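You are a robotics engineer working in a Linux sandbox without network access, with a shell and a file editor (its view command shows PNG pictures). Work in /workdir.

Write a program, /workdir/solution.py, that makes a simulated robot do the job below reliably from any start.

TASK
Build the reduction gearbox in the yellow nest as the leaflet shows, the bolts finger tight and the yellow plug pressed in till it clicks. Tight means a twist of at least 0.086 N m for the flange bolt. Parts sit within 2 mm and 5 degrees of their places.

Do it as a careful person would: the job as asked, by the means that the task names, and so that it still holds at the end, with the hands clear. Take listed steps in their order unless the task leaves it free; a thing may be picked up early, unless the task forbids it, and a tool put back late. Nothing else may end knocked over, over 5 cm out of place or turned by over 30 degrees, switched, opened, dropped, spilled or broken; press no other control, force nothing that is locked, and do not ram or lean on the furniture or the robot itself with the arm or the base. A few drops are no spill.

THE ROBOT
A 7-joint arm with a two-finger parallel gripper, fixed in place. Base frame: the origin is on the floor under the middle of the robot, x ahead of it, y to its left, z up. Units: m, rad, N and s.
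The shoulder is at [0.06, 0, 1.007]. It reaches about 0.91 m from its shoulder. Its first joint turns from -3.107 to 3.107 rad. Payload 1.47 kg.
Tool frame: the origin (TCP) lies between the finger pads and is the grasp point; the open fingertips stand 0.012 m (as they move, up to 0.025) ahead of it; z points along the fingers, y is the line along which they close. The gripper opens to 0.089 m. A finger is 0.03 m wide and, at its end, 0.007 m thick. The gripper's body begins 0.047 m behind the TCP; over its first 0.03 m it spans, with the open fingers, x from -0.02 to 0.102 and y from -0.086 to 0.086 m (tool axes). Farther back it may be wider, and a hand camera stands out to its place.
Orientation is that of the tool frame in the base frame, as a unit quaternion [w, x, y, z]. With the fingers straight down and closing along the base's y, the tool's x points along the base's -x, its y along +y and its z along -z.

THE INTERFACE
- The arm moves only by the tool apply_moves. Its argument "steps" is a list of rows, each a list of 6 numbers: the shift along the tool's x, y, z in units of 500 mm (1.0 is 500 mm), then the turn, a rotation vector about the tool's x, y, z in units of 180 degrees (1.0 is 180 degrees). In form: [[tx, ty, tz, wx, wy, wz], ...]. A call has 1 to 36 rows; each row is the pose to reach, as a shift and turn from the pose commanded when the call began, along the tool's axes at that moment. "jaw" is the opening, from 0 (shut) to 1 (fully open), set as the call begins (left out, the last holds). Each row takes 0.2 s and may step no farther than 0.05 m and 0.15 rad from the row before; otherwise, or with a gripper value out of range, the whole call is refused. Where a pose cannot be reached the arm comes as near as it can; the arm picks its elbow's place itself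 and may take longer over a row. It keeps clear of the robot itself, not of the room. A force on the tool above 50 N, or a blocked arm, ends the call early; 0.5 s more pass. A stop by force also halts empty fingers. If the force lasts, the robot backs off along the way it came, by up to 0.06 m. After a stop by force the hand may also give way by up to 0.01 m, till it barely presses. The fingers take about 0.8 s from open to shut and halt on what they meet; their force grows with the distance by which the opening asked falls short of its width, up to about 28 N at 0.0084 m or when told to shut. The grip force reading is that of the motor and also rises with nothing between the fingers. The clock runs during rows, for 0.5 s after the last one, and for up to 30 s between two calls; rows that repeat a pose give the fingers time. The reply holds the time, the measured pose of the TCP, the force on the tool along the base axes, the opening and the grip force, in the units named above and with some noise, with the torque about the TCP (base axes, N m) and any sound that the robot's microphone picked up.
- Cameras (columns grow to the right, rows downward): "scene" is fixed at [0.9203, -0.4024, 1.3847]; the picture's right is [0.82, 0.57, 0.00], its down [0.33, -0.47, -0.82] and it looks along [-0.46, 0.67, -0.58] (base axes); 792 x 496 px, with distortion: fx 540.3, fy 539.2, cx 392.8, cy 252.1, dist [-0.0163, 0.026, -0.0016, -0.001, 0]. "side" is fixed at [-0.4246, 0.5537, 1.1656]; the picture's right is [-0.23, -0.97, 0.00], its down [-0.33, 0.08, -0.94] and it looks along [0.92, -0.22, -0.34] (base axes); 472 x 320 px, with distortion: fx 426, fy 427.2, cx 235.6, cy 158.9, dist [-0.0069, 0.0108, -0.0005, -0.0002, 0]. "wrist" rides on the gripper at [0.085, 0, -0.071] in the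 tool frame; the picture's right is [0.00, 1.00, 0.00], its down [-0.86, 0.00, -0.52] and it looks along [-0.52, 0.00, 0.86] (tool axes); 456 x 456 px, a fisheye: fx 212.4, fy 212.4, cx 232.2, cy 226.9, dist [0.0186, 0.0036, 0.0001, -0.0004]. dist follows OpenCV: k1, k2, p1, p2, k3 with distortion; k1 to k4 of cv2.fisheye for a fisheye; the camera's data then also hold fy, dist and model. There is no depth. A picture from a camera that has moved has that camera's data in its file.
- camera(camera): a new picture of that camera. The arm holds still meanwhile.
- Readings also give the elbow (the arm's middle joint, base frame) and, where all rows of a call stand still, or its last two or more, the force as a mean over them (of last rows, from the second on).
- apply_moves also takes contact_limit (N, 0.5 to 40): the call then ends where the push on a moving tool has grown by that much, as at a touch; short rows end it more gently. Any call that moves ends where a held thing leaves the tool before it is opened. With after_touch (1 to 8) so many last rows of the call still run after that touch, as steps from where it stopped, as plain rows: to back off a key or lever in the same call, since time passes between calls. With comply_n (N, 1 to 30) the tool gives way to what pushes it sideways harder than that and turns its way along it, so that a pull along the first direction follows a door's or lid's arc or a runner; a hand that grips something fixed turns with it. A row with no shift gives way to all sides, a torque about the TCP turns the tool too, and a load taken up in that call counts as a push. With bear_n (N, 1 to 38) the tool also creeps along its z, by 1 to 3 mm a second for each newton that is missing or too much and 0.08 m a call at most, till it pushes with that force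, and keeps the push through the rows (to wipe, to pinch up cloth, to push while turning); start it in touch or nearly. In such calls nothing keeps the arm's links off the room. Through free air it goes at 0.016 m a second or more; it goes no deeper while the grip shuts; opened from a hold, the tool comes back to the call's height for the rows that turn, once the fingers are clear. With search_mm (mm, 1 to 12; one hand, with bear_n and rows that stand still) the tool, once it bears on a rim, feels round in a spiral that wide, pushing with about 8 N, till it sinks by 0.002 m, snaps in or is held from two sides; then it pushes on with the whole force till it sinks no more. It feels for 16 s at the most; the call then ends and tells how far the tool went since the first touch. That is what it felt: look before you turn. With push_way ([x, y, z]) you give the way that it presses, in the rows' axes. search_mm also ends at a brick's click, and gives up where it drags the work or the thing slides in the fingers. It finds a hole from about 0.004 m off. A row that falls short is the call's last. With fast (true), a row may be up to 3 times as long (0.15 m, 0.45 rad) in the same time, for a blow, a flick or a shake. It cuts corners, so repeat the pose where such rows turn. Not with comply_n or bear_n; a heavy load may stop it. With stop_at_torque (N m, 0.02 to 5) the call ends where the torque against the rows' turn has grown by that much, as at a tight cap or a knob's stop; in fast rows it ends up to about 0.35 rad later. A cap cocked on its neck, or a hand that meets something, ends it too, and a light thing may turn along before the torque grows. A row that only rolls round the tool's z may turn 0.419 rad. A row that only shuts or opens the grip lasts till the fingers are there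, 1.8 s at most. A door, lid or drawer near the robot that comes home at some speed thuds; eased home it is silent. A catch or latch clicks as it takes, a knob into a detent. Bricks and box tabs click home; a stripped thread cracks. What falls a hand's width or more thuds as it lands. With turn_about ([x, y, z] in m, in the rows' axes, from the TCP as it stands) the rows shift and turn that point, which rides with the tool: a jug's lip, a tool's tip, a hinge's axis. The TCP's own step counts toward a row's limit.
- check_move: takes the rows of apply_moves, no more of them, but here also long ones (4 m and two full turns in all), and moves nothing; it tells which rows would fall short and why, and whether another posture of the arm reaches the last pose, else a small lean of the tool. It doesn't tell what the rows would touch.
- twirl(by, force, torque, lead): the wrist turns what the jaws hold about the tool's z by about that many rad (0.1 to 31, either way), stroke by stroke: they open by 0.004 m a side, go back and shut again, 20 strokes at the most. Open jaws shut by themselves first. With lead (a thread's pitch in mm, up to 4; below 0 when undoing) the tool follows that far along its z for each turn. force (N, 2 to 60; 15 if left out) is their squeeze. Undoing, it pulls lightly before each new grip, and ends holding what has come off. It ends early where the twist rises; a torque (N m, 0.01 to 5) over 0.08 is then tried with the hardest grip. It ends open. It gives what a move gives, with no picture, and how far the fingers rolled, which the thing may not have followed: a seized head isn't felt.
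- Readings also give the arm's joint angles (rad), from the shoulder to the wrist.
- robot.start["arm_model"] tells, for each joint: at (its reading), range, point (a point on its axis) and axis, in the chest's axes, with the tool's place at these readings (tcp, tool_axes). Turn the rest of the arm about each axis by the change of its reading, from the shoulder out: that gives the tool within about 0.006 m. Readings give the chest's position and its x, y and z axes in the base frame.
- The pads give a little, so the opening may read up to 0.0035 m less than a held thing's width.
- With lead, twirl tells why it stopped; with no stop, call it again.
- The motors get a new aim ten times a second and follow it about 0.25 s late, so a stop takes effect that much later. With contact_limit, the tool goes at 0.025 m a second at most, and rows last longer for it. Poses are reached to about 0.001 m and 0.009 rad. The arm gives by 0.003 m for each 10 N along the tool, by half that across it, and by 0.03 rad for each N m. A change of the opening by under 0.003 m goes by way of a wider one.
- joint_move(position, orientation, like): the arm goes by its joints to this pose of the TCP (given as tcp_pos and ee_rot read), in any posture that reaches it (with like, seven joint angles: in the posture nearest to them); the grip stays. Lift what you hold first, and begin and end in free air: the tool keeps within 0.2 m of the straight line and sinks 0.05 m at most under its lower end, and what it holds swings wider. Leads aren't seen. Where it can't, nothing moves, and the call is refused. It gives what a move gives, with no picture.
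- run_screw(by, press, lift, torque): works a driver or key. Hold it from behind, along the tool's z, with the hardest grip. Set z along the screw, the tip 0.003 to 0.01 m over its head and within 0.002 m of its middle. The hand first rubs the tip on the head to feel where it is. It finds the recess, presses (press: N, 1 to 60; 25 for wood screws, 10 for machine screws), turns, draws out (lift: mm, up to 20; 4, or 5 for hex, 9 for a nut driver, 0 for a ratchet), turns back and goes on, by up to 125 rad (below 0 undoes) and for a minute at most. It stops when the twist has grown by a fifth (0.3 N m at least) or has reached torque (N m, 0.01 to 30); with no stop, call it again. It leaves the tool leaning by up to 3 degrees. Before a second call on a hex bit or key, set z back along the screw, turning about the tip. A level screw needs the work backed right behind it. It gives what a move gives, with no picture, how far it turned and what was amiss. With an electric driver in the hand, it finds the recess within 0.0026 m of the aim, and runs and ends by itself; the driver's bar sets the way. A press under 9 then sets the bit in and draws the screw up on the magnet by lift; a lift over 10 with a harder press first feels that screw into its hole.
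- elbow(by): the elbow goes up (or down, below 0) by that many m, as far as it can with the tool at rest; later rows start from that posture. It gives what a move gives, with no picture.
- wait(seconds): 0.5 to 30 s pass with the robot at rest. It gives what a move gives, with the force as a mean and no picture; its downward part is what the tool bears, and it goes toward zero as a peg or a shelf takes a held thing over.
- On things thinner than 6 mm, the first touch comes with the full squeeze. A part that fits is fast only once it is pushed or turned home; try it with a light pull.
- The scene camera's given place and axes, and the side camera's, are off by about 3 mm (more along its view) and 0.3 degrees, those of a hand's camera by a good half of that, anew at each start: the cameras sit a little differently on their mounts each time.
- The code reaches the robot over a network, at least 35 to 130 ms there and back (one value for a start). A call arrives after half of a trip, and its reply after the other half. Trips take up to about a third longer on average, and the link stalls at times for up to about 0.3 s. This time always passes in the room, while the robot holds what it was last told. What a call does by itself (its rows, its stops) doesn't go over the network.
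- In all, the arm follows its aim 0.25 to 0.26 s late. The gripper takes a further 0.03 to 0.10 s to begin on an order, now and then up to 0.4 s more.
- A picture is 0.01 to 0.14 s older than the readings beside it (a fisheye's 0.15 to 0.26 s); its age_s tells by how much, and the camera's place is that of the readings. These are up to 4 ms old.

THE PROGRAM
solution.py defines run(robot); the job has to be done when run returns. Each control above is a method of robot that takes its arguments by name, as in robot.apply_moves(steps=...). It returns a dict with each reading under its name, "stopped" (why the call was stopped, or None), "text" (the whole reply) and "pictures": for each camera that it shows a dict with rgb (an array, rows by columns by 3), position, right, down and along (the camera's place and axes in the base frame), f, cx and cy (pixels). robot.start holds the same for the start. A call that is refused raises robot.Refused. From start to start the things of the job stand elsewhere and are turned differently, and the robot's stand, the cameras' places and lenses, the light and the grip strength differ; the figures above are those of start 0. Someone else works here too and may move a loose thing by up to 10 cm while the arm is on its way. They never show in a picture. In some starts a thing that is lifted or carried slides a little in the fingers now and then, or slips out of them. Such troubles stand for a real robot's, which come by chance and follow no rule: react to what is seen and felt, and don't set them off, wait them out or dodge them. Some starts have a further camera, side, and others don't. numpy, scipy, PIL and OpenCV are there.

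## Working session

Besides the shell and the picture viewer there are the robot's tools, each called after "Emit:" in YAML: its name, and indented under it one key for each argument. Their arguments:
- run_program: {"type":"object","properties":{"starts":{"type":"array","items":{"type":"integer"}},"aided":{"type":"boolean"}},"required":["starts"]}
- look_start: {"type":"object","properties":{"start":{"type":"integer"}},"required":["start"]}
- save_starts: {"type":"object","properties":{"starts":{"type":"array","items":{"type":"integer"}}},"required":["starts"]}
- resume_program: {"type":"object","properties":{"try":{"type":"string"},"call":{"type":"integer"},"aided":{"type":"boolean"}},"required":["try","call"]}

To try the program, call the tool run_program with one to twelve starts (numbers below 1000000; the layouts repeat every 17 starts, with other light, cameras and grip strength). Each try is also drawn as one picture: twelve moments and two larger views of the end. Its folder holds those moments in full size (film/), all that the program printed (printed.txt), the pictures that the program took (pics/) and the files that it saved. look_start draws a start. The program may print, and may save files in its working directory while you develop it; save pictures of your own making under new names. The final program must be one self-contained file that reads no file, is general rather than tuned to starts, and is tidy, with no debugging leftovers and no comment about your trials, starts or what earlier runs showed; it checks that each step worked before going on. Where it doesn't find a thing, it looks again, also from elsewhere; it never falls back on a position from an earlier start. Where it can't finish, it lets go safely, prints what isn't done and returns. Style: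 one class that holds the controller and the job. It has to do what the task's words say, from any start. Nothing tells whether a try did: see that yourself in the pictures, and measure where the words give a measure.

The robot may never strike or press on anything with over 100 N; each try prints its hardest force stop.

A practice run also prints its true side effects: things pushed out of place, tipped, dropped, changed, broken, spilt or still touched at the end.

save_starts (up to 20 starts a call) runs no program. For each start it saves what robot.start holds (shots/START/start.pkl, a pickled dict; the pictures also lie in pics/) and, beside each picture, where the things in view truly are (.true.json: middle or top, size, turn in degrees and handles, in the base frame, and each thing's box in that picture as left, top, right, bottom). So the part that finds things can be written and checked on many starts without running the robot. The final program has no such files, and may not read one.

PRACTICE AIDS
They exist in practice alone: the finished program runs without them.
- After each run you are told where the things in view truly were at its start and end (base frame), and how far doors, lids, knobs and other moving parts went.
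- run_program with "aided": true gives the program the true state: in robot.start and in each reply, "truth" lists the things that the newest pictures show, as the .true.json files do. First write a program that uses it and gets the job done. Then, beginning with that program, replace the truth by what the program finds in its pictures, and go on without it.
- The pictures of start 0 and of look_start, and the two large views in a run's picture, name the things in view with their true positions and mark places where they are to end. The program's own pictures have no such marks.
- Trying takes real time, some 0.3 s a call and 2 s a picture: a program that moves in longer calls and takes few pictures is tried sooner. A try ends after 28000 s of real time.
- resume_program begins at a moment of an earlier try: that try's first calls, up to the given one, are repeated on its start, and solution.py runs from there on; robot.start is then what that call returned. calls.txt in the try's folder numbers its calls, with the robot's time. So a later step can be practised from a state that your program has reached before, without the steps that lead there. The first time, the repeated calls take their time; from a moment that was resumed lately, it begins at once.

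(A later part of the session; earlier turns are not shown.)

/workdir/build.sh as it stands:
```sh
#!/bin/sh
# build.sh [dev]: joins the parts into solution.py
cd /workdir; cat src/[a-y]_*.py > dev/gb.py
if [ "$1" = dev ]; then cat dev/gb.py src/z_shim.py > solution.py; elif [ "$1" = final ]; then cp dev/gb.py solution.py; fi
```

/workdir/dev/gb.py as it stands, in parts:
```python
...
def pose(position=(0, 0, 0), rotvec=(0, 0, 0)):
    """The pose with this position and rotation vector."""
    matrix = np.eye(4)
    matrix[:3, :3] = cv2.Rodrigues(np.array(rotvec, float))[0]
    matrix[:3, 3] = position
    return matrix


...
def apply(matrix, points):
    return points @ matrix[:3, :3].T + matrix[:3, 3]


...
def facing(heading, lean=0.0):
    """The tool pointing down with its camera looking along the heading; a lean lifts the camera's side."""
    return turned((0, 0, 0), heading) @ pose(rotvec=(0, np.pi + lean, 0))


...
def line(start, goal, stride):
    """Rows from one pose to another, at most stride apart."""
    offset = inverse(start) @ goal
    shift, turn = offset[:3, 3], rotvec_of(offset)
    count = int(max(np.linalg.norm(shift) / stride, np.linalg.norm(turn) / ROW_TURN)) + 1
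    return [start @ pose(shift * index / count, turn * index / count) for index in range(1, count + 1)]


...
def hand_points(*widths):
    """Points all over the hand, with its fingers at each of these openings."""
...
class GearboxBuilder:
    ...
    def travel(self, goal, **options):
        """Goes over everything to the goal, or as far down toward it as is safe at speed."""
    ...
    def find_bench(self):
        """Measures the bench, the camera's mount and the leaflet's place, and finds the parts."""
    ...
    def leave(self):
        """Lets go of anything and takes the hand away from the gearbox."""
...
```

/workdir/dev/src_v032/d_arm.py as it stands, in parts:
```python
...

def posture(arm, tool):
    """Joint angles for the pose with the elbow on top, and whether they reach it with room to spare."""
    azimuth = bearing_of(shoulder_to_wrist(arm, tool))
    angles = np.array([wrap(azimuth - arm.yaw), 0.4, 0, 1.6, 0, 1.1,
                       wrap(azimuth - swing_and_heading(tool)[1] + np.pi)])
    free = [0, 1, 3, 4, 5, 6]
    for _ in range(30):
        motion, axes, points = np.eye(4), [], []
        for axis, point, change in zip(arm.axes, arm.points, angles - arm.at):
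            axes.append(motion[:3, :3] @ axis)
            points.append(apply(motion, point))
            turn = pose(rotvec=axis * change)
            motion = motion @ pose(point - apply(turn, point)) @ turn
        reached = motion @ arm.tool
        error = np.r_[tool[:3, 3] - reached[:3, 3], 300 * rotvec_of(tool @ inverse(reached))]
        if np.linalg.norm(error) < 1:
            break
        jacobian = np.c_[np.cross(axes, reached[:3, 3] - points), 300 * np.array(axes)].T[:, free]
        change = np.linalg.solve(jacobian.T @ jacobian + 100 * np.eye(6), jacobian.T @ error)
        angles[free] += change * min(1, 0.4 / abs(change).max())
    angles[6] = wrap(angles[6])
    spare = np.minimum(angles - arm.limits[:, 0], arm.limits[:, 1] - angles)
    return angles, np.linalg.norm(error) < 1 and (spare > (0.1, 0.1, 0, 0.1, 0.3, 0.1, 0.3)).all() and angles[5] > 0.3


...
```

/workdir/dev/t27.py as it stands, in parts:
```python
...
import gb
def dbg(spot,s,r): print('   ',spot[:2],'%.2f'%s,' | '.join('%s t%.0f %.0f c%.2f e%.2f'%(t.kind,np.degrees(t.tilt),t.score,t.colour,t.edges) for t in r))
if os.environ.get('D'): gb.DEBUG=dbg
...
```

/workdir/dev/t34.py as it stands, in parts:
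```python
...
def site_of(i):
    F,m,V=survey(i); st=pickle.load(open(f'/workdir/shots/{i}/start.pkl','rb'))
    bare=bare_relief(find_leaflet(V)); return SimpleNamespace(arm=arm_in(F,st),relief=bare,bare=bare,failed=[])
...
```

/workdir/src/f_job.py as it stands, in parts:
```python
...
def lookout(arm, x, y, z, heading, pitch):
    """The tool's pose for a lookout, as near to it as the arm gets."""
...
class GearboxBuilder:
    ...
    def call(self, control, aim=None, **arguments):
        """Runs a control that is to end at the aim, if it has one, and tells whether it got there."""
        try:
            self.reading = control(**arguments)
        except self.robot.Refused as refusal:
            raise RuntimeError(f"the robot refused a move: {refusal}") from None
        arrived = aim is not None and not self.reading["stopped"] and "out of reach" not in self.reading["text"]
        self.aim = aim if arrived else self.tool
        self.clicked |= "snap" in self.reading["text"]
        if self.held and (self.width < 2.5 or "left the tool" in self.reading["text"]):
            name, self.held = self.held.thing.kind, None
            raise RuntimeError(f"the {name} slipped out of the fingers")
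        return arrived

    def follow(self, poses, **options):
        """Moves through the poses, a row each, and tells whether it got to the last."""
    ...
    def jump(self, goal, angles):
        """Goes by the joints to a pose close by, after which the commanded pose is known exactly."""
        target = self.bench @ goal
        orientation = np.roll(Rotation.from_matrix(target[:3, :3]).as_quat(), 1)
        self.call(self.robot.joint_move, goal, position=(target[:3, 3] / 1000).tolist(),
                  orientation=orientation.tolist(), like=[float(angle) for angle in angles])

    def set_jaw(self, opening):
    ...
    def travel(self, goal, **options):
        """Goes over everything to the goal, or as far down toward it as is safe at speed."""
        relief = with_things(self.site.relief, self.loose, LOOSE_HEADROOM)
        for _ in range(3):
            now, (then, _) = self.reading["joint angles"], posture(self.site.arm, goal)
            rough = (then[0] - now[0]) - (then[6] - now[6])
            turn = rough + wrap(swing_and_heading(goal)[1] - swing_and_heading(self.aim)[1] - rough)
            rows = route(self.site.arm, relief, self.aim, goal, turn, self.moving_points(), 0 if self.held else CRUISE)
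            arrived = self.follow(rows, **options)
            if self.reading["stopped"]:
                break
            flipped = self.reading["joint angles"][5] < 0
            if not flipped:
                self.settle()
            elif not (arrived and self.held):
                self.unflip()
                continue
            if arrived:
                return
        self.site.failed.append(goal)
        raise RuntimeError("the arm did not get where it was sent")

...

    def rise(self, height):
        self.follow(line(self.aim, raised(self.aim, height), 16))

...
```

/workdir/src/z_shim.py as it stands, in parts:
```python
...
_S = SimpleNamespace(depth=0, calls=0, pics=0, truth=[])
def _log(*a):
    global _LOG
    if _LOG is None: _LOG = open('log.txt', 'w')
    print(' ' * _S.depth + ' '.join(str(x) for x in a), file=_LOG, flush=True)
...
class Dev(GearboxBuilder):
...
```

```bash
cd /workdir && python3 - <<'E'
p='src/d_arm.py'; s=open(p).read()
s=s.replace('''def posture(arm, tool):''','''def kinematics(arm, angles):
    """The tool's pose at these joint angles, and each joint's axis and a point on it."""
    motion, axes, points = np.eye(4), [], []
    for axis, point, change in zip(arm.axes, arm.points, angles - arm.at):
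        axes.append(motion[:3, :3] @ axis)
        points.append(apply(motion, point))
        turn = pose(rotvec=axis * change)
        motion = motion @ pose(point - apply(turn, point)) @ turn
    return motion @ arm.tool, np.array(axes), np.array(points)


def posture(arm, tool):''')
s=s.replace('''        motion, axes, points = np.eye(4), [], []
        for axis, point, change in zip(arm.axes, arm.points, angles - arm.at):
            axes.append(motion[:3, :3] @ axis)
            points.append(apply(motion, point))
            turn = pose(rotvec=axis * change)
            motion = motion @ pose(point - apply(turn, point)) @ turn
        reached = motion @ arm.tool
''','''        reached, axes, points = kinematics(arm, angles)
''').replace("300 * np.array(axes)].T","300 * axes].T")
open(p,'w').write(s)
E
./build.sh; cat > dev/t64.py <<'E'
from t34 import *
import re
site=site_of(3); out=[]
J=lambda l:np.array([float(x) for x in re.search(r' j\[(.*?)\]',l).group(1).split()])
for f in sorted(glob.glob('runs/0[23]*/log.txt')):
    L=[l for l in open(f) if re.match(r' *\. \d',l) and ' j[' in l]
    for p,l in zip(L,L[1:]):
        if 'jump' in l:
            a,b=J(p),J(l); P=[kinematics(site.arm,q)[0][:3,3] for q in (a,(a+b)/2,b)]
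            if np.linalg.norm(P[0]-P[2])<110: e=P[1]-(P[0]+P[2])/2; out.append((np.linalg.norm(e),e[2],f[5:17],re.sub(' +',' ',l)[:60],a,b))
d=np.array([o[0] for o in out]); print(len(d),np.percentile(d,[50,90,99,99.5,99.9]).round(1),[(t,(d>t).sum()) for t in (20,30,40,60)])
for o in sorted(out,key=lambda o:-o[0])[:14]: print('%.0f %.0f'%o[:2],*o[2:])
E
python3 dev/t64.py
```

```text
4895 [  0.6   2.3   6.9   8.7 136.5] [(20, np.int64(9)), (30, np.int64(7)), (40, np.int64(6)), (60, np.int64(6))]
356 349 029_start9/l  . 9 jump{} [-346.7 -7.3 209.5] h30 lean0 err[-0.3 0.2 0.1]  [ 3.1 -0.9 -1.8  1.5 -0.9  1.5 -0.8] [ 0.5  0.5  0.4  1.5 -0.2  1.2 -1.2]
356 349 031_start9/l  . 9 jump{} [-346.5 -7.3 208.8] h30 lean0 err[-0.1 0.2 -0.6] [ 3.1 -0.9 -1.8  1.5 -0.9  1.5 -0.8] [ 0.5  0.5  0.4  1.5 -0.2  1.2 -1.2]
311 246 030_start3/l  . 20 jump{} [ 337.2 -107.7 279. ] h30 lean0 err[ 0.3 -0.2 - [-1.1 -0.5  1.9  2.1  2.5 -0.7 -2.7] [ 0.3  0.2  0.1  1.7 -0.   1.3 -2.5]
282 280 021_start26/  . 16 jump{} [-346.3 -7.5 209.5] h30 lean0 err[ 0.1 -0. 0.1] [-1.9 -0.5  2.6  1.5  0.3  1.2 -1.5] [ 0.8  0.5 -0.1  1.5  0.   1.2 -1.3]
219 -98 030_start3/l  . 66 jump{} [ 26.2 -108. 278.9] h30 lean0 err[ 0.2 -0.5 -0. [-0.3  1.4  1.9  2.   2.1 -0.9 -2.1] [ 0.9  0.1  0.1  1.9  0.   1.2 -1.9]
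127 49 030_start3/l . 54 jump{} [ -49.4 -140.7 150.6] h132 lean54 err[-0.4 -0.3  [-0.7  2.   1.6  2.4 -1.5  1.  -3.1] [-0.3  1.   1.3  2.   3.  -0.5 -0.7]
35 31 033_start7/l  . 274 jump{} [ -91.4 -144.9 89.7] h-40 lean4 err[ 0.3 0.1 - [-1.  -0.1  2.1  2.4  0.3  0.6 -0.9] [ 1.   0.1 -0.   2.5  0.1  0.6 -0.7]
27 23 029_start8/l  . 126 jump{} [ 96.6 -145. 50.8] h48 lean30 err[-0.2 -0.1 -0 [-0.8 -0.2  1.5  2.7 -1.6  0.1 -0.9] [ 0.5 -0.   0.2  2.7 -1.6  0.3 -0.9]
26 13 029_start8/l  . 120 jump{} [ 127.2 -142.2 87.7] h33 lean30 err[ 0. -0.4 - [-0.2 -0.2  1.2  2.9  0.8 -0.2 -2.8] [-0.5 -0.3  1.   2.9 -0.7 -0.2 -1.6]
17 -17 020_start8/l  . 366 jump{} [ -0.2 0.9 160.6] h-15 lean30 err[-0.3 0. 0.4] [-0.1  0.3  0.9  2.2  0.5  0.7 -1.7] [ 0.7  0.2  0.   2.1  0.7  0.8 -1.8]
15 -14 033_start10/  . 598 jump{} [330. 1.1 138.3] h-55 lean65 err[0.1 0.5 0.1]  [-0.5  0.6  0.6  2.   1.2  0.9 -2.3] [-0.1  0.5  0.   2.   1.4  1.1 -2.4]
15 -14 023_start76/  . 493 jump{} [ -0.4 1.8 161.3] h-10 lean30 err[0.2 0.8 0.2] [-0.1  0.3  0.9  2.1  0.4  0.8 -1.7] [ 0.7  0.2  0.1  2.1  0.7  0.9 -1.9]
14 -13 031_start2/l  . 1329 jump{} [-346.3 -7.2 209.4] h30 lean0 err[ 0.1 0.3 -0 [ 0.9  0.8  0.8  1.1 -0.6  1.4 -1.2] [ 1.2  0.7  0.2  1.1 -0.1  1.3 -1.4]
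12 -10 023_start34/  . 538 jump{} [ -15.5 -134.7 52.5] h-140 lean25 err[0.4 0.2  [ 1.5  0.4 -0.8  2.5 -0.5  0.1  1.3] [ 1.   0.3 -0.3  2.4 -0.9  0.3  1.6]
```

```bash
cd /workdir && python3 - <<'E'
p='src/f_job.py'; s=open(p).read()
s=s.replace('''            raise RuntimeError(f"the robot refused a move: {refusal}") from None
''','''            print(f"The robot refused a move: {refusal}.")
            return False
''')
s=s.replace('''        """Goes by the joints to a pose close by, after which the commanded pose is known exactly."""''','''        """Goes by the joints to a pose close by, in the posture nearest to these angles; tells whether it did."""''')
s=s.replace('''        self.call(self.robot.joint_move, goal, position=(target[:3, 3] / 1000).tolist(),
                  orientation=orientation.tolist(), like=[float(angle) for angle in angles])
''','''        return self.call(self.robot.joint_move, goal, position=(target[:3, 3] / 1000).tolist(),
                         orientation=orientation.tolist(), like=[float(angle) for angle in angles])
''')
old=s[s.index('            flipped = self.reading'):s.index('    def rise(self')]
new='''            settled = self.settle()
            if arrived:
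                return
            if not settled:
                self.unwind()
        self.site.failed.append(goal)
        raise RuntimeError("the arm did not get where it was sent")

    def settle(self):
        """Brings the elbow back on top, from where it wanders off on the way, and the tool exactly onto its aim.

        Tells whether it did; near the bench it does not if the tool would swing out meanwhile.
        """
        aim = self.aim
        if abs(self.reading["joint angles"][2]) > 0.3:
            self.call(self.robot.elbow, by=0.3)
        now = self.reading["joint angles"]
        usual = np.r_[posture(self.site.arm, aim)[0][:6], now[6]]
        swing = np.linalg.norm((kinematics(self.site.arm, (now + usual) / 2)[0] - aim)[:3, 3])
        return (swing < 45 or aim[2, 3] > 190) and self.jump(aim, usual)

    def unwind(self):
        """Takes an arm that has wound itself up back to its usual posture, high above the front of the bench."""
        self.rise(max(280 - self.aim[2, 3], 1))
        self.follow(line(self.aim, pose((0, min(-120 - self.aim[1, 3], 0), 0)) @ self.aim, 30))
        usual = posture(self.site.arm, lookout(self.site.arm, self.aim[0, 3], -170, 400, 30, 0))[0]
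        for angles in np.linspace(self.reading["joint angles"], usual, 6)[1:]:
            self.jump(kinematics(self.site.arm, angles)[0], angles)

'''
s=s.replace(old,new)
open(p,'w').write(s)
E
./build.sh; cat > dev/t65.py <<'E'
from t34 import *
import re
J=lambda l:np.array([float(x) for x in re.search(r' j\[(.*?)\]',l).group(1).split()])
for f in sorted(glob.glob('runs/0[23]*/log.txt')):
    L=[l for l in open(f) if re.match(r' *\. \d',l) and ' j[' in l and J(l)[5]<0 and re.search(r' 2[45]\d\.[ \d]\] h',l)]
    if not L: continue
    site=site_of(int(f.split('start')[1].split('/')[0])%17); seen=[]
    for l in L:
        a=J(l)
        if any(abs(a-b).max()<.3 for b in seen): continue
        seen.append(a); T=kinematics(site.arm,a)[0]; u=posture(site.arm,lookout(site.arm,T[0,3],-170,400,30,0))[0]
        P=np.array([apply(kinematics(site.arm,q)[0],hand_points(89)) for q in np.linspace(a,u,21)])
        print(f[5:17],a,T[:3,3].round(),'minz %.0f maxy %.0f'%(P[...,2].min(),P[...,1].max()),'y0 %.0f'%P[0,:,1].max())
E
python3 dev/t65.py
```

```text
030_start3/l [-1.1 -0.5  1.9  2.1  2.5 -0.7 -2.7] [ 253. -189.  241.] minz 191 maxy 51 y0 -102
030_start3/l [-0.3  1.4  1.9  2.   2.1 -0.9 -2.1] [ -38. -148.  233.] minz 112 maxy 72 y0 -60
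030_start3/l [ 2.9 -0.6 -1.5  2.2  2.  -1.4  2.3] [ 149. -231.  229.] minz 209 maxy 35 y0 -153
030_start3/l [-1.3  0.8  1.4  2.  -3.  -0.6 -2.9] [ 351. -214.  222.] minz 172 maxy -32 y0 -170
030_start3/l [ 2.2  0.7 -1.3  1.8  3.  -0.7  3. ] [  79. -113.  249.] minz 200 maxy 131 y0 -55
031_start4/l [ 2.4 -0.1 -0.6  2.2  2.2 -0.6 -1.8] [-173.  -87.  267.] minz 247 maxy 26 y0 -47
031_start4/l [ 0.3  0.9  1.9  2.3  1.6 -1.3  2.9] [-171. -106.  250.] minz 160 maxy 8 y0 -59
031_start4/l [ 1.2 -0.1  0.5  2.2  2.4 -0.5 -2. ] [-162.  -84.  260.] minz 240 maxy 33 y0 -44
033_start7/l [ 1.5  0.8 -1.5  2.  -1.3 -0.3  2.1] [300.  21. 263.] minz 200 maxy 81 y0 72
033_start7/l [ 1.6  0.6 -1.2  2.2  0.5 -0.2  0.3] [278.  20. 270.] minz 148 maxy 94 y0 71
033_start7/l [-0.6  0.2  0.7  1.8 -3.  -0.7 -3.1] [ 302. -156.  255.] minz 223 maxy 38 y0 -106
```

```bash
cd /workdir && cat > dev/hook.py <<'E'
def hook(robot):
    b=Dev(robot); b.find_bench()
    Q=[[-0.6,0.2,0.7,1.8,-3.,-0.7,-3.0],[2.4,-0.1,-0.6,2.2,2.2,-0.6,-1.8],[0.3,0.9,1.9,2.3,1.6,-1.3,2.9],[1.2,-0.1,0.5,2.2,2.4,-0.5,-2.],[1.6,0.6,-1.2,2.2,0.5,-0.2,0.3],[-0.3,1.3,1.9,2.,2.1,-0.9,-2.1]]
    for n,q in enumerate(Q+Q):
        b.travel(lookout(b.site.arm,kinematics(b.site.arm,np.array(q))[0][0,3],-170,400,30,0))
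        for a in np.linspace(b.reading['joint angles'],q,6)[1:]: b.jump(kinematics(b.site.arm,a)[0],a)
        _log('WOUND',np.round(b.reading['joint angles'],1)); c=_S.calls
        try:
            if n<6: b.unwind()
            else: b.travel(pose((0,0,140))@facing(-1.5))
        except RuntimeError as e: _log('LOST',e)
        _log('AFTER',np.round(b.reading['joint angles'],1),_S.calls-c)
    b.leave()
E
./build.sh dev
```

```text
(no output)
```

Emit:
run_program:
  starts: [7]
  aided: true

```text
start 7: the program ran to its end; ended at 402 s after 247 calls; force stops 0; side effects: none; picture: runs/034_start7/film.png
truly, at the start (base frame, m): lower reducer case middle [0.178, 0.499, 0.743], turned -41.0 degrees; reducer cover middle [0.329, 0.578, 0.757], turned -34.0 degrees; sealed ball bearing middle [0.51, 0.479, 0.736], turned 167.0 degrees; sealed ball bearing middle [0.562, 0.431, 0.736], turned -14.0 degrees; sealed ball bearing middle [0.553, 0.043, 0.736], turned 148.0 degrees; sealed ball bearing middle [0.692, 0.271, 0.736], turned -70.0 degrees; sealed ball bearing middle [0.806, 0.308, 0.736], turned -103.0 degrees; sealed ball bearing middle [0.66, 0.063, 0.736], turned -17.0 degrees; splined input shaft middle [0.571, 0.102, 0.774], turned -98.0 degrees; short layshaft middle [0.397, 0.277, 0.759], turned -88.0 degrees; plain drive shaft middle [0.682, 0.191, 0.784], turned -45.0 degrees; reducer gear middle [0.111, 0.631, 0.736], turned -19.0 degrees; reducer gear middle [0.051, 0.562, 0.736], turned -104.0 degrees; brass spacer tube middle [0.199, 0.695, 0.739], turned 99.0 degrees; black dowel middle [0.416, 0.358, 0.753], turned 150.0 degrees; black dowel middle [0.627, 0.355, 0.741], turned 120.0 degrees
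truly, at the end (base frame, m): lower reducer case middle [0.178, 0.499, 0.743], turned -41.0 degrees; reducer cover middle [0.329, 0.578, 0.757], turned -34.0 degrees; sealed ball bearing middle [0.51, 0.479, 0.736], turned 167.0 degrees; sealed ball bearing middle [0.562, 0.431, 0.736], turned -14.0 degrees; sealed ball bearing middle [0.553, 0.043, 0.736], turned 148.0 degrees; sealed ball bearing middle [0.692, 0.271, 0.736], turned -70.0 degrees; sealed ball bearing middle [0.806, 0.308, 0.736], turned -103.0 degrees; sealed ball bearing middle [0.66, 0.063, 0.736], turned -17.0 degrees; splined input shaft middle [0.571, 0.102, 0.774], turned -98.0 degrees; short layshaft middle [0.397, 0.277, 0.759], turned -88.0 degrees; plain drive shaft middle [0.682, 0.191, 0.784], turned -45.0 degrees; reducer gear middle [0.111, 0.631, 0.736], turned -19.0 degrees; reducer gear middle [0.051, 0.562, 0.736], turned -104.0 degrees; brass spacer tube middle [0.199, 0.695, 0.739], turned 99.0 degrees; black dowel middle [0.416, 0.358, 0.753], turned 150.0 degrees; black dowel middle [0.627, 0.355, 0.741], turned 120.0 degrees
```

```bash
cd /workdir && grep -E "WOUND|AFTER|LOST" runs/034_start7/log.txt
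```

```text
WOUND [-0.6  0.2  0.7  1.8 -3.  -0.7 -3. ]
AFTER [ 0.1  0.3  0.   1.4 -0.   1.4 -2.7] 7
WOUND [ 2.3 -0.1 -0.5  2.2  2.2 -0.6 -1.8]
AFTER [ 1.6 -0.  -0.4  1.8  0.   1.4 -1.6] 7
WOUND [ 0.3  0.8  1.9  2.3  1.6 -1.2  2.9]
AFTER [ 0.9 -0.   0.4  1.8  0.   1.4 -1.6] 7
WOUND [ 1.2 -0.1  0.5  2.2  2.4 -0.5 -2. ]
AFTER [ 1.  -0.   0.2  1.8  0.   1.4 -1.7] 7
WOUND [ 1.6  0.6 -1.2  2.2  0.6 -0.2  0.2]
AFTER [ 0.1  0.2  0.   1.5  0.   1.4 -2.7] 7
WOUND [-0.3  1.3  1.9  2.   2.1 -0.9 -2.1]
AFTER [ 0.9 -0.2  0.   1.9  0.   1.3 -1.9] 7
WOUND [-0.6  0.2  0.7  1.8 -3.  -0.7 -3. ]
AFTER [ 0.8  0.4  0.   1.8 -0.   0.9 -0. ] 10
WOUND [ 2.3 -0.1 -0.5  2.2  2.2 -0.6 -1.8]
AFTER [ 0.6  1.1  0.7  0.8  2.5 -1.4 -2.9] 2
WOUND [ 0.3  0.8  1.9  2.3  1.6 -1.2  2.9]
AFTER [ 0.6  1.1  0.6  0.7  2.6 -1.4 -3. ] 3
WOUND [ 1.3 -0.1  0.4  2.2  2.4 -0.5 -2. ]
AFTER [ 0.6  1.1  0.5  0.7  2.7 -1.4 -3. ] 2
WOUND [ 1.6  0.6 -1.2  2.2  0.6 -0.2  0.2]
AFTER [ 0.9  0.4 -0.1  1.8  0.1  0.9 -0.1] 3
WOUND [-0.3  1.3  1.9  2.   2.1 -0.9 -2.1]
AFTER [ 0.5  1.2  1.   0.8  2.3 -1.5 -2.9] 2
```

```bash
cd /workdir && python3 - <<'E'
p='src/f_job.py'; s=open(p).read()
s=s.replace('''        for _ in range(3):
            now, (then, _) = self.reading''','''        settled = self.reading["joint angles"][5] > 0         # else the wrist is bent over the wrong way
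        for _ in range(3):
            if not settled:
                self.unwind()
            now, (then, _) = self.reading''')
s=s.replace('''                return
            if not settled:
                self.unwind()
''','''                return
''')
open(p,'w').write(s)
E
sed -n '/def travel/,/def rise/p' src/f_job.py; rm dev/hook.py; ./build.sh final; md5sum solution.py; awk 'length>120' solution.py; cp solution.py dev/gb_v035.py; mkdir -p dev/src_v035; cp src/*.py dev/src_v035/; (timeout 500 python3 dev/t34.py q 0 2 4 6 8 10 12 14 16 > v/a.txt 2>&1 &); timeout 500 python3 dev/t34.py q 1 3 5 7 9 11 13 15 | cut -c1-220; sleep 20; cut -c1-220 v/a.txt
```

```text
    def travel(self, goal, **options):
        """Goes over everything to the goal, or as far down toward it as is safe at speed."""
        relief = with_things(self.site.relief, self.loose, LOOSE_HEADROOM)
        settled = self.reading["joint angles"][5] > 0         # else the wrist is bent over the wrong way
        for _ in range(3):
            if not settled:
                self.unwind()
            now, (then, _) = self.reading["joint angles"], posture(self.site.arm, goal)
            rough = (then[0] - now[0]) - (then[6] - now[6])
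            turn = rough + wrap(swing_and_heading(goal)[1] - swing_and_heading(self.aim)[1] - rough)
            rows = route(self.site.arm, relief, self.aim, goal, turn, self.moving_points(), 0 if self.held else CRUISE)
            arrived = self.follow(rows, **options)
            if self.reading["stopped"]:
                break
            settled = self.settle()
            if arrived:
                return
        self.site.failed.append(goal)
        raise RuntimeError("the arm did not get where it was sent")

    def settle(self):
        """Brings the elbow back on top, from where it wanders off on the way, and the tool exactly onto its aim.

        Tells whether it did; near the bench it does not if the tool would swing out meanwhile.
        """
        aim = self.aim
        if abs(self.reading["joint angles"][2]) > 0.3:
            self.call(self.robot.elbow, by=0.3)
        now = self.reading["joint angles"]
        usual = np.r_[posture(self.site.arm, aim)[0][:6], now[6]]
        swing = np.linalg.norm((kinematics(self.site.arm, (now + usual) / 2)[0] - aim)[:3, 3])
        return (swing < 45 or aim[2, 3] > 190) and self.jump(aim, usual)

    def unwind(self):
        """Takes an arm that has wound itself up back to its usual posture, high above the front of the bench."""
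        self.rise(max(280 - self.aim[2, 3], 1))
        self.follow(line(self.aim, pose((0, min(-120 - self.aim[1, 3], 0), 0)) @ self.aim, 30))
        usual = posture(self.site.arm, lookout(self.site.arm, self.aim[0, 3], -170, 400, 30, 0))[0]
        for angles in np.linspace(self.reading["joint angles"], usual, 6)[1:]:
            self.jump(kinematics(self.site.arm, angles)[0], angles)

    def rise(self, height):
8ec8020020c96b88c7c7876199294b8c  solution.py
1 22 moves 11s PARK input (68,-63) lean0/0 tip(0,48) w23.4->(230,-100) | PARK dowel(-0,-5) lean0/0 tip(0,7) w23.5->(40,-120) | gear(-382,142) lean30/30 tip(-12,11) w13.0
3 21 moves 11s PARK dowel(41,26) lean0/0 tip(0,7) w23.0->(200,-110) | laysha(368,86) lean20/20 tip(-2,36) w18.8 | gear(-380,-15) lean25/25 tip(-12,10) w13.6 | bearin(275,108) lean10/10 tip(-3,6) w15.1 | dowel(-19,102) le
5 22 moves 7s PARK input (-38,-34) lean0/0 tip(0,48) w23.4->(50,-130) | PARK dowel(48,35) lean0/0 tip(9,7) w19.4->(260,90)
7 21 moves 13s PARK dowel(11,-50) lean0/0 tip(0,7) w23.5->(-10,-140) | spacer(-380,34) lean10/10 tip(-2,8) w15.7 | bearin(321,190) lean35/35 tip(-12,13) w10.6
9 21 moves 11s PARK input (-37,28) lean0/0 tip(0,48) w23.4->(-250,-100)
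11 20 moves 15s case(-248,-118) lean30/30 tip(22,16) w15.3 | gear(-340,129) lean20/20 tip(-14,9) w13.2 | bearin(-22,87) lean10/10 tip(-9,6) w13.7
13 21 moves 15s PARK dowel(-18,-59) lean0/0 tip(0,7) w23.5->(70,-120) | gear(-343,162) lean10/10 tip(-3,6) w14.0 | bearin(380,89) lean10/10 tip(-3,6) w15.7 | bearin(245,170) lean20/20 tip(14,9) w12.1 | plug(-96,91) lean2
15 25 moves 44s PARK laysha(-12,-21) lean0/0 tip(0,34) w23.4->(-70,-130) | PARK input (441,-45) lean0/0 tip(-3,64) w21.0->(-195,-56) | PARK input (-190,-100) lean30/60 tip(2,64) w15.6->(-180,-100) | bearin(123,-35) lean3
0 22 moves 14s PARK input (-17,-14) lean0/0 tip(0,48) w23.4->(10,-130) | drive (317,18) lean20/20 tip(-3,54) w19.2 | gear(-369,84) lean20/20 tip(-14,9) w13.8 | bearin(126,81) lean10/10 tip(-3,6) w13.9 | dowel(85,85) lean
2 21 moves 15s PARK dowel(12,-59) lean0/0 tip(0,7) w23.5->(180,-130) | gear(-296,153) lean25/25 tip(-12,10) w13.5 | bearin(286,109) lean10/10 tip(-3,6) w15.7 | bearin(274,184) lean30/30 tip(-12,11) w12.0 | dowel(328,-57)
4 21 moves 11s PARK input (50,68) lean0/0 tip(0,48) w23.4->(-170,10) | gear(-387,137) lean25/25 tip(-12,10) w13.5 | bearin(291,242) lean10/10 tip(3,6) w13.5 | cover(-288,179) lean20/20 tip(15,26) w12.5
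6 21 moves 7s PARK laysha(78,60) lean0/0 tip(0,34) w23.4->(-110,-130)
8 21 moves 9s PARK input (60,-34) lean0/0 tip(0,48) w23.4->(70,-130) | spacer(-395,98) lean20/20 tip(-8,11) w13.1 | gear(-367,171) lean30/30 tip(-12,11) w10.2
10 24 moves 25s PARK laysha(185,-123) lean19/19 tip(6,-8) w0.7->(-160,31) | PARK laysha(-180,10) lean36/60 tip(-2,20) w14.4->(-170,-40) | bearin(277,174) lean10/10 tip(3,6) w14.7 | PARK dowel(137,-69) lean0/0 tip(3,5) w1
12 21 moves 10s PARK laysha(54,-110) lean31/65 tip(-2,20) w13.1->(-170,-60) | cover(-305,177) lean20/20 tip(15,26) w9.0
14 21 moves 13s PARK dowel(-16,-40) lean0/0 tip(0,7) w23.5->(-160,-40) | gear(-393,139) lean20/20 tip(-14,9) w13.8 | bearin(70,86) lean10/10 tip(-9,6) w13.9
16 21 moves 12s PARK dowel(57,-35) lean0/0 tip(-10,7) w16.4->(170,-110) | input (257,160) lean20/20 tip(3,54) w17.9
```

Emit:
run_program:
  starts: [261,279,297,315,333,351]

```text
start 261: the program ran to its end; ended at 1443 s after 602 calls; force stops 0; side effects: none; picture: runs/035_start261/film.png
truly, at the start (base frame, m): lower reducer case middle [0.091, 0.415, 0.743], turned -58.0 degrees; reducer cover middle [0.173, 0.525, 0.757], turned -48.0 degrees; sealed ball bearing middle [0.253, 0.254, 0.736], turned 57.0 degrees; sealed ball bearing middle [0.539, -0.043, 0.736], turned -99.0 degrees; sealed ball bearing middle [0.482, 0.063, 0.736], turned 160.0 degrees; sealed ball bearing middle [0.533, 0.313, 0.736], turned 43.0 degrees; sealed ball bearing middle [0.447, 0.023, 0.736], turned -78.0 degrees; sealed ball bearing middle [0.699, 0.043, 0.736], turned 102.0 degrees; splined input shaft middle [0.546, 0.024, 0.774], turned 7.0 degrees; short layshaft middle [0.471, 0.318, 0.771], turned -43.0 degrees; plain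 drive shaft middle [0.611, 0.12, 0.784], turned -45.0 degrees; reducer gear middle [-0.005, 0.541, 0.736], turned -26.0 degrees; reducer gear middle [0.067, 0.613, 0.736], turned 117.0 degrees; brass spacer tube middle [0.351, 0.158, 0.739], turned -114.0 degrees; black dowel middle [0.388, 0.179, 0.741], turned 147.0 degrees; black dowel middle [0.459, 0.104, 0.741], turned 133.0 degrees
truly, at the end (base frame, m): lower reducer case middle [0.375, 0.333, 0.755], turned -45.0 degrees; reducer cover middle [0.375, 0.333, 0.795], turned -45.0 degrees; sealed ball bearing middle [0.4, 0.304, 0.762], turned -42.0 degrees; sealed ball bearing middle [0.4, 0.305, 0.807], turned -103.0 degrees; sealed ball bearing middle [0.374, 0.331, 0.807], turned -74.0 degrees; sealed ball bearing middle [0.347, 0.358, 0.808], turned -166.0 degrees; sealed ball bearing middle [0.347, 0.357, 0.762], turned 53.0 degrees; sealed ball bearing middle [0.374, 0.331, 0.762], turned -125.0 degrees; splined input shaft middle [0.347, 0.358, 0.8], turned 107.0 degrees; short layshaft middle [0.374, 0.331, 0.785], turned 42.0 degrees; plain drive shaft middle [0.4, 0.305, 0.8], turned -14.0 degrees; reducer gear middle [0.374, 0.331, 0.793], turned -6.0 degrees; reducer gear middle [0.4, 0.305, 0.777], turned 68.0 degrees; brass spacer tube middle [0.4, 0.305, 0.792], turned -103.0 degrees; black dowel middle [0.328, 0.326, 0.767], turned 166.0 degrees; black dowel middle [0.415, 0.346, 0.767], turned 163.0 degrees
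Setback: the bearing could not be gripped.
Setback: the bearing slipped out of the fingers.
The gearbox is built, with its bolts tight and its plug in.

start 279: the program ran to its end; ended at 1550 s after 646 calls; force stops 0; side effects: none; picture: runs/035_start279/film.png
truly, at the start (base frame, m): lower reducer case middle [0.178, 0.499, 0.743], turned -41.0 degrees; reducer cover middle [0.329, 0.578, 0.757], turned -34.0 degrees; sealed ball bearing middle [0.51, 0.479, 0.736], turned 167.0 degrees; sealed ball bearing middle [0.562, 0.431, 0.736], turned -14.0 degrees; sealed ball bearing middle [0.553, 0.043, 0.736], turned 148.0 degrees; sealed ball bearing middle [0.692, 0.271, 0.736], turned -70.0 degrees; sealed ball bearing middle [0.806, 0.308, 0.736], turned -103.0 degrees; sealed ball bearing middle [0.66, 0.063, 0.736], turned -17.0 degrees; splined input shaft middle [0.571, 0.102, 0.774], turned -98.0 degrees; short layshaft middle [0.397, 0.277, 0.759], turned -88.0 degrees; plain drive shaft middle [0.682, 0.191, 0.784], turned -45.0 degrees; reducer gear middle [0.111, 0.631, 0.736], turned -19.0 degrees; reducer gear middle [0.051, 0.562, 0.736], turned -104.0 degrees; brass spacer tube middle [0.199, 0.695, 0.739], turned 99.0 degrees; black dowel middle [0.416, 0.358, 0.753], turned 150.0 degrees; black dowel middle [0.627, 0.356, 0.741], turned 120.0 degrees
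truly, at the end (base frame, m): lower reducer case middle [0.445, 0.403, 0.755], turned -45.0 degrees; reducer cover middle [0.445, 0.404, 0.795], turned -45.0 degrees; sealed ball bearing middle [0.444, 0.402, 0.807], turned -42.0 degrees; sealed ball bearing middle [0.471, 0.375, 0.807], turned 96.0 degrees; sealed ball bearing middle [0.445, 0.402, 0.762], turned -113.0 degrees; sealed ball bearing middle [0.471, 0.375, 0.762], turned -137.0 degrees; sealed ball bearing middle [0.418, 0.428, 0.808], turned -22.0 degrees; sealed ball bearing middle [0.418, 0.428, 0.762], turned 96.0 degrees; splined input shaft middle [0.418, 0.428, 0.8], turned -3.0 degrees; short layshaft middle [0.444, 0.402, 0.785], turned 1.0 degrees; plain drive shaft middle [0.471, 0.375, 0.8], turned -6.0 degrees; reducer gear middle [0.445, 0.402, 0.793], turned -22.0 degrees; reducer gear middle [0.471, 0.375, 0.777], turned -139.0 degrees; brass spacer tube middle [0.471, 0.375, 0.792], turned 64.0 degrees; black dowel middle [0.486, 0.417, 0.767], turned 82.0 degrees; black dowel middle [0.398, 0.397, 0.767], turned 167.0 degrees
Setback: the dowel could not be gripped.
Setback: the gear slipped out of the fingers.
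Setback: the gear slipped out of the fingers.
The gearbox is built, with its bolts tight and its plug in.

start 297: the program ran to its end; ended at 1146 s after 463 calls; force stops 0; side effects: none; picture: runs/035_start297/film.png
truly, at the start (base frame, m): lower reducer case middle [0.094, 0.496, 0.743], turned -43.0 degrees; reducer cover middle [0.258, 0.625, 0.757], turned -46.0 degrees; sealed ball bearing middle [0.319, 0.332, 0.736], turned -47.0 degrees; sealed ball bearing middle [0.574, 0.095, 0.736], turned -109.0 degrees; sealed ball bearing middle [0.416, 0.172, 0.736], turned -73.0 degrees; sealed ball bearing middle [0.558, 0.336, 0.736], turned 88.0 degrees; sealed ball bearing middle [0.691, 0.255, 0.736], turned -151.0 degrees; sealed ball bearing middle [0.562, -0.005, 0.736], turned -51.0 degrees; splined input shaft middle [0.392, 0.335, 0.786], turned 131.0 degrees; short layshaft middle [0.406, 0.178, 0.771], turned -3.0 degrees; plain drive shaft middle [0.611, 0.191, 0.784], turned -45.0 degrees; reducer gear middle [-0.004, 0.625, 0.736], turned -72.0 degrees; reducer gear middle [0.236, 0.783, 0.736], turned 71.0 degrees; brass spacer tube middle [0.163, 0.751, 0.739], turned 101.0 degrees; black dowel middle [0.19, 0.337, 0.741], turned 179.0 degrees; black dowel middle [0.546, 0.037, 0.741], turned 72.0 degrees
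truly, at the end (base frame, m): lower reducer case middle [0.374, 0.403, 0.755], turned -45.0 degrees; reducer cover middle [0.374, 0.403, 0.795], turned -45.0 degrees; sealed ball bearing middle [0.347, 0.428, 0.808], turned -107.0 degrees; sealed ball bearing middle [0.373, 0.401, 0.807], turned -28.0 degrees; sealed ball bearing middle [0.399, 0.375, 0.807], turned -5.0 degrees; sealed ball bearing middle [0.373, 0.401, 0.762], turned -152.0 degrees; sealed ball bearing middle [0.347, 0.428, 0.762], turned -38.0 degrees; sealed ball bearing middle [0.399, 0.375, 0.762], turned 112.0 degrees; splined input shaft middle [0.346, 0.428, 0.8], turned -170.0 degrees; short layshaft middle [0.373, 0.402, 0.785], turned 96.0 degrees; plain drive shaft middle [0.399, 0.375, 0.8], turned -9.0 degrees; reducer gear middle [0.399, 0.375, 0.777], turned -117.0 degrees; reducer gear middle [0.373, 0.402, 0.793], turned 121.0 degrees; brass spacer tube middle [0.399, 0.375, 0.792], turned 42.0 degrees; black dowel middle [0.326, 0.397, 0.767], turned -37.0 degrees; black dowel middle [0.414, 0.417, 0.767], turned 115.0 degrees
The gearbox is built, with its bolts tight and its plug in.

start 315: the program ran to its end; ended at 1279 s after 522 calls; force stops 0; side effects: none; picture: runs/035_start315/film.png
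truly, at the start (base frame, m): lower reducer case middle [0.472, 0.465, 0.743], turned -177.0 degrees; reducer cover middle [0.511, 0.314, 0.757], turned -91.0 degrees; sealed ball bearing middle [0.592, -0.179, 0.736], turned 116.0 degrees; sealed ball bearing middle [0.544, 0.193, 0.736], turned -158.0 degrees; sealed ball bearing middle [0.635, -0.282, 0.736], turned 57.0 degrees; sealed ball bearing middle [0.326, -0.293, 0.736], turned -111.0 degrees; sealed ball bearing middle [0.406, -0.321, 0.736], turned 41.0 degrees; sealed ball bearing middle [0.351, -0.14, 0.736], turned 5.0 degrees; splined input shaft middle [0.526, 0.107, 0.786], turned -171.0 degrees; short layshaft middle [0.372, -0.239, 0.759], turned -37.0 degrees; plain drive shaft middle [0.517, -0.247, 0.784], turned -90.0 degrees; reducer gear middle [0.386, 0.236, 0.736], turned 85.0 degrees; reducer gear middle [0.605, 0.379, 0.736], turned 6.0 degrees; brass spacer tube middle [0.399, 0.032, 0.739], turned 139.0 degrees; black dowel middle [0.325, -0.25, 0.741], turned 8.0 degrees; black dowel middle [0.404, -0.029, 0.741], turned -121.0 degrees
truly, at the end (base frame, m): lower reducer case middle [0.5, 0.07, 0.755], turned -90.0 degrees; reducer cover middle [0.5, 0.07, 0.795], turned -90.0 degrees; sealed ball bearing middle [0.498, 0.07, 0.762], turned -135.0 degrees; sealed ball bearing middle [0.498, 0.107, 0.808], turned 157.0 degrees; sealed ball bearing middle [0.498, 0.07, 0.807], turned -157.0 degrees; sealed ball bearing middle [0.498, 0.032, 0.762], turned 38.0 degrees; sealed ball bearing middle [0.498, 0.032, 0.807], turned 109.0 degrees; sealed ball bearing middle [0.498, 0.107, 0.762], turned 120.0 degrees; splined input shaft middle [0.498, 0.107, 0.8], turned -132.0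 degrees; short layshaft middle [0.498, 0.07, 0.785], turned 88.0 degrees; plain drive shaft middle [0.498, 0.032, 0.8], turned -55.0 degrees; reducer gear middle [0.499, 0.069, 0.793], turned 120.0 degrees; reducer gear middle [0.499, 0.032, 0.777], turned -24.0 degrees; brass spacer tube middle [0.499, 0.032, 0.792], turned 123.0 degrees; black dowel middle [0.462, 0.1, 0.767], turned -142.0 degrees; black dowel middle [0.538, 0.051, 0.767], turned -116.0 degrees
Setback: the bearing could not be gripped.
The gearbox is built, with its bolts tight and its plug in.

start 333: the program ran to its end; ended at 2399 s after 1269 calls; force stops 0; side effects: hk lead was pushed out of place; picture: runs/035_start333/film.png
truly, at the start (base frame, m): lower reducer case middle [0.189, 0.512, 0.743], turned 47.0 degrees; reducer cover middle [0.244, 0.343, 0.757], turned -35.0 degrees; sealed ball bearing middle [0.399, 0.211, 0.736], turned -148.0 degrees; sealed ball bearing middle [0.349, 0.238, 0.736], turned 158.0 degrees; sealed ball bearing middle [0.691, 0.329, 0.736], turned -6.0 degrees; sealed ball bearing middle [0.521, 0.372, 0.736], turned -154.0 degrees; sealed ball bearing middle [0.685, 0.209, 0.736], turned 114.0 degrees; sealed ball bearing middle [0.587, 0.061, 0.736], turned 142.0 degrees; splined input shaft middle [0.525, 0.163, 0.774], turned -117.0 degrees; short layshaft middle [0.417, 0.183, 0.742], turned -46.0 degrees; plain drive shaft middle [0.611, 0.191, 0.784], turned -45.0 degrees; reducer gear middle [0.233, 0.65, 0.736], turned -159.0 degrees; reducer gear middle [0.092, 0.588, 0.736], turned 139.0 degrees; brass spacer tube middle [0.066, 0.466, 0.739], turned -144.0 degrees; black dowel middle [0.423, 0.256, 0.736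], turned 34.0 degrees; black dowel middle [0.619, 0.092, 0.741], turned -125.0 degrees
truly, at the end (base frame, m): lower reducer case middle [0.374, 0.403, 0.755], turned -45.0 degrees; reducer cover middle [0.374, 0.404, 0.795], turned -45.0 degrees; sealed ball bearing middle [0.4, 0.375, 0.807], turned 174.0 degrees; sealed ball bearing middle [0.373, 0.401, 0.807], turned -162.0 degrees; sealed ball bearing middle [0.347, 0.428, 0.808], turned -138.0 degrees; sealed ball bearing middle [0.4, 0.375, 0.762], turned -5.0 degrees; sealed ball bearing middle [0.346, 0.428, 0.762], turned -129.0 degrees; sealed ball bearing middle [0.373, 0.401, 0.762], turned -84.0 degrees; splined input shaft middle [0.347, 0.428, 0.8], turned -32.0 degrees; short layshaft middle [0.373, 0.401, 0.785], turned -146.0 degrees; plain drive shaft middle [0.4, 0.375, 0.8], turned 26.0 degrees; reducer gear middle [0.4, 0.375, 0.777], turned -143.0 degrees; reducer gear middle [0.373, 0.401, 0.793], turned 168.0 degrees; brass spacer tube middle [0.399, 0.375, 0.792], turned -174.0 degrees; black dowel middle [0.326, 0.397, 0.767], turned 115.0 degrees; black dowel middle [0.414, 0.417, 0.767], turned -31.0 degrees
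Setback: the layshaft could not be gripped.
Setback: the layshaft slipped out of the fingers.
Setback: the layshaft slipped out of the fingers.
Setback: the layshaft did not stay where it was put.
Setback: the dowel slipped out of the fingers.
Setback: a bolt does not sit right.
Setback: a bolt had to be shoved into the open.
Setback: a bolt is not to be seen, or lies where it can't be taken.
Setback: a bolt had to be shoved into the open.
Setback: a bolt is not to be seen, or lies where it can't be taken.
Setback: a bolt is not to be seen, or lies where it can't be taken.
Setback: a bolt is not to be seen, or lies where it can't be taken.
Setback: a bolt is not to be seen, or lies where it can't be taken.
Setback: a bolt is not to be seen, or lies where it can't be taken.
Giving up, because a bolt is not to be seen, or lies where it can't be taken. Not done: fit a bolt, tighten a bolt, tighten a bolt, tighten a bolt, fit the plug.

start 351: the program ran to its end; ended at 1468 s after 763 calls; force stops 0; side effects: none; picture: runs/035_start351/film.png
truly, at the start (base frame, m): lower reducer case middle [0.382, 0.419, 0.743], turned -87.0 degrees; reducer cover middle [0.53, 0.367, 0.757], turned 176.0 degrees; sealed ball bearing middle [0.315, -0.092, 0.736], turned 155.0 degrees; sealed ball bearing middle [0.584, 0.192, 0.736], turned -92.0 degrees; sealed ball bearing middle [0.671, -0.099, 0.736], turned -103.0 degrees; sealed ball bearing middle [0.409, 0.261, 0.736], turned -28.0 degrees; sealed ball bearing middle [0.365, 0.094, 0.736], turned -41.0 degrees; sealed ball bearing middle [0.601, -0.119, 0.736], turned 12.0 degrees; splined input shaft middle [0.702, -0.171, 0.774], turned 142.0 degrees; short layshaft middle [0.373,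 -0.109, 0.759], turned -166.0 degrees; plain drive shaft middle [0.517, -0.147, 0.784], turned -90.0 degrees; reducer gear middle [0.627, 0.511, 0.736], turned 108.0 degrees; reducer gear middle [0.529, 0.508, 0.736], turned 27.0 degrees; brass spacer tube middle [0.328, 0.304, 0.739], turned -120.0 degrees; black dowel middle [0.549, -0.103, 0.741], turned -161.0 degrees; black dowel middle [0.367, -0.189, 0.741], turned -131.0 degrees
truly, at the end (base frame, m): lower reducer case middle [0.5, 0.172, 0.755], turned -91.0 degrees; reducer cover middle [0.53, 0.367, 0.757], turned 176.0 degrees; sealed ball bearing middle [0.497, 0.133, 0.766], turned -68.0 degrees; sealed ball bearing middle [0.584, 0.192, 0.736], turned -92.0 degrees; sealed ball bearing middle [0.671, -0.099, 0.736], turned -103.0 degrees; sealed ball bearing middle [0.409, 0.261, 0.736], turned -28.0 degrees; sealed ball bearing middle [0.498, 0.208, 0.762], turned 35.0 degrees; sealed ball bearing middle [0.498, 0.171, 0.762], turned 140.0 degrees; splined input shaft middle [0.702, -0.171, 0.774], turned 142.0 degrees; short layshaft middle [0.373, -0.109, 0.759], turned -166.0 degrees; plain drive shaft middle [0.484, 0.129, 0.802], turned -87.0 degrees; reducer gear middle [0.492, 0.131, 0.781], turned 119.0 degrees; reducer gear middle [0.513, 0.173, 0.774], turned -6.0 degrees; brass spacer tube middle [0.328, 0.304, 0.739], turned -120.0 degrees; black dowel middle [0.549, -0.103, 0.741], turned -161.0 degrees; black dowel middle [0.367, -0.189, 0.741], turned -131.0 degrees
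Setback: the case slipped out of the fingers.
Setback: the drive shaft slipped out of the fingers.
Setback: the drive shaft's gear does not sit right.
Setback: the drive shaft's gear does not sit right.
Setback: the gear slipped out of the fingers.
Setback: the drive shaft's gear is not to be seen, or lies where it can't be taken.
Setback: the drive shaft's gear is not to be seen, or lies where it can't be taken.
Setback: the drive shaft's gear is not to be seen, or lies where it can't be taken.
Setback: the drive shaft's gear is not to be seen, or lies where it can't be taken.
Setback: the gear or a part near it is not where it was.
Setback: the drive shaft's gear is not to be seen, or lies where it can't be taken.
Giving up, because the drive shaft's gear is not to be seen, or lies where it can't be taken. Not done: fit the drive shaft's gear, fit the spacer, fit the layshaft, fit the layshaft's gear, fit the input shaft, fit an upper bearing, fit an upper bearing, fit an upper bearing, fit a dowel, fit a dowel, fit the cover, fit a bolt, fit a bolt, fit a bolt, tighten a bolt, tighten a bolt, tighten a bolt, fit the plug.
```

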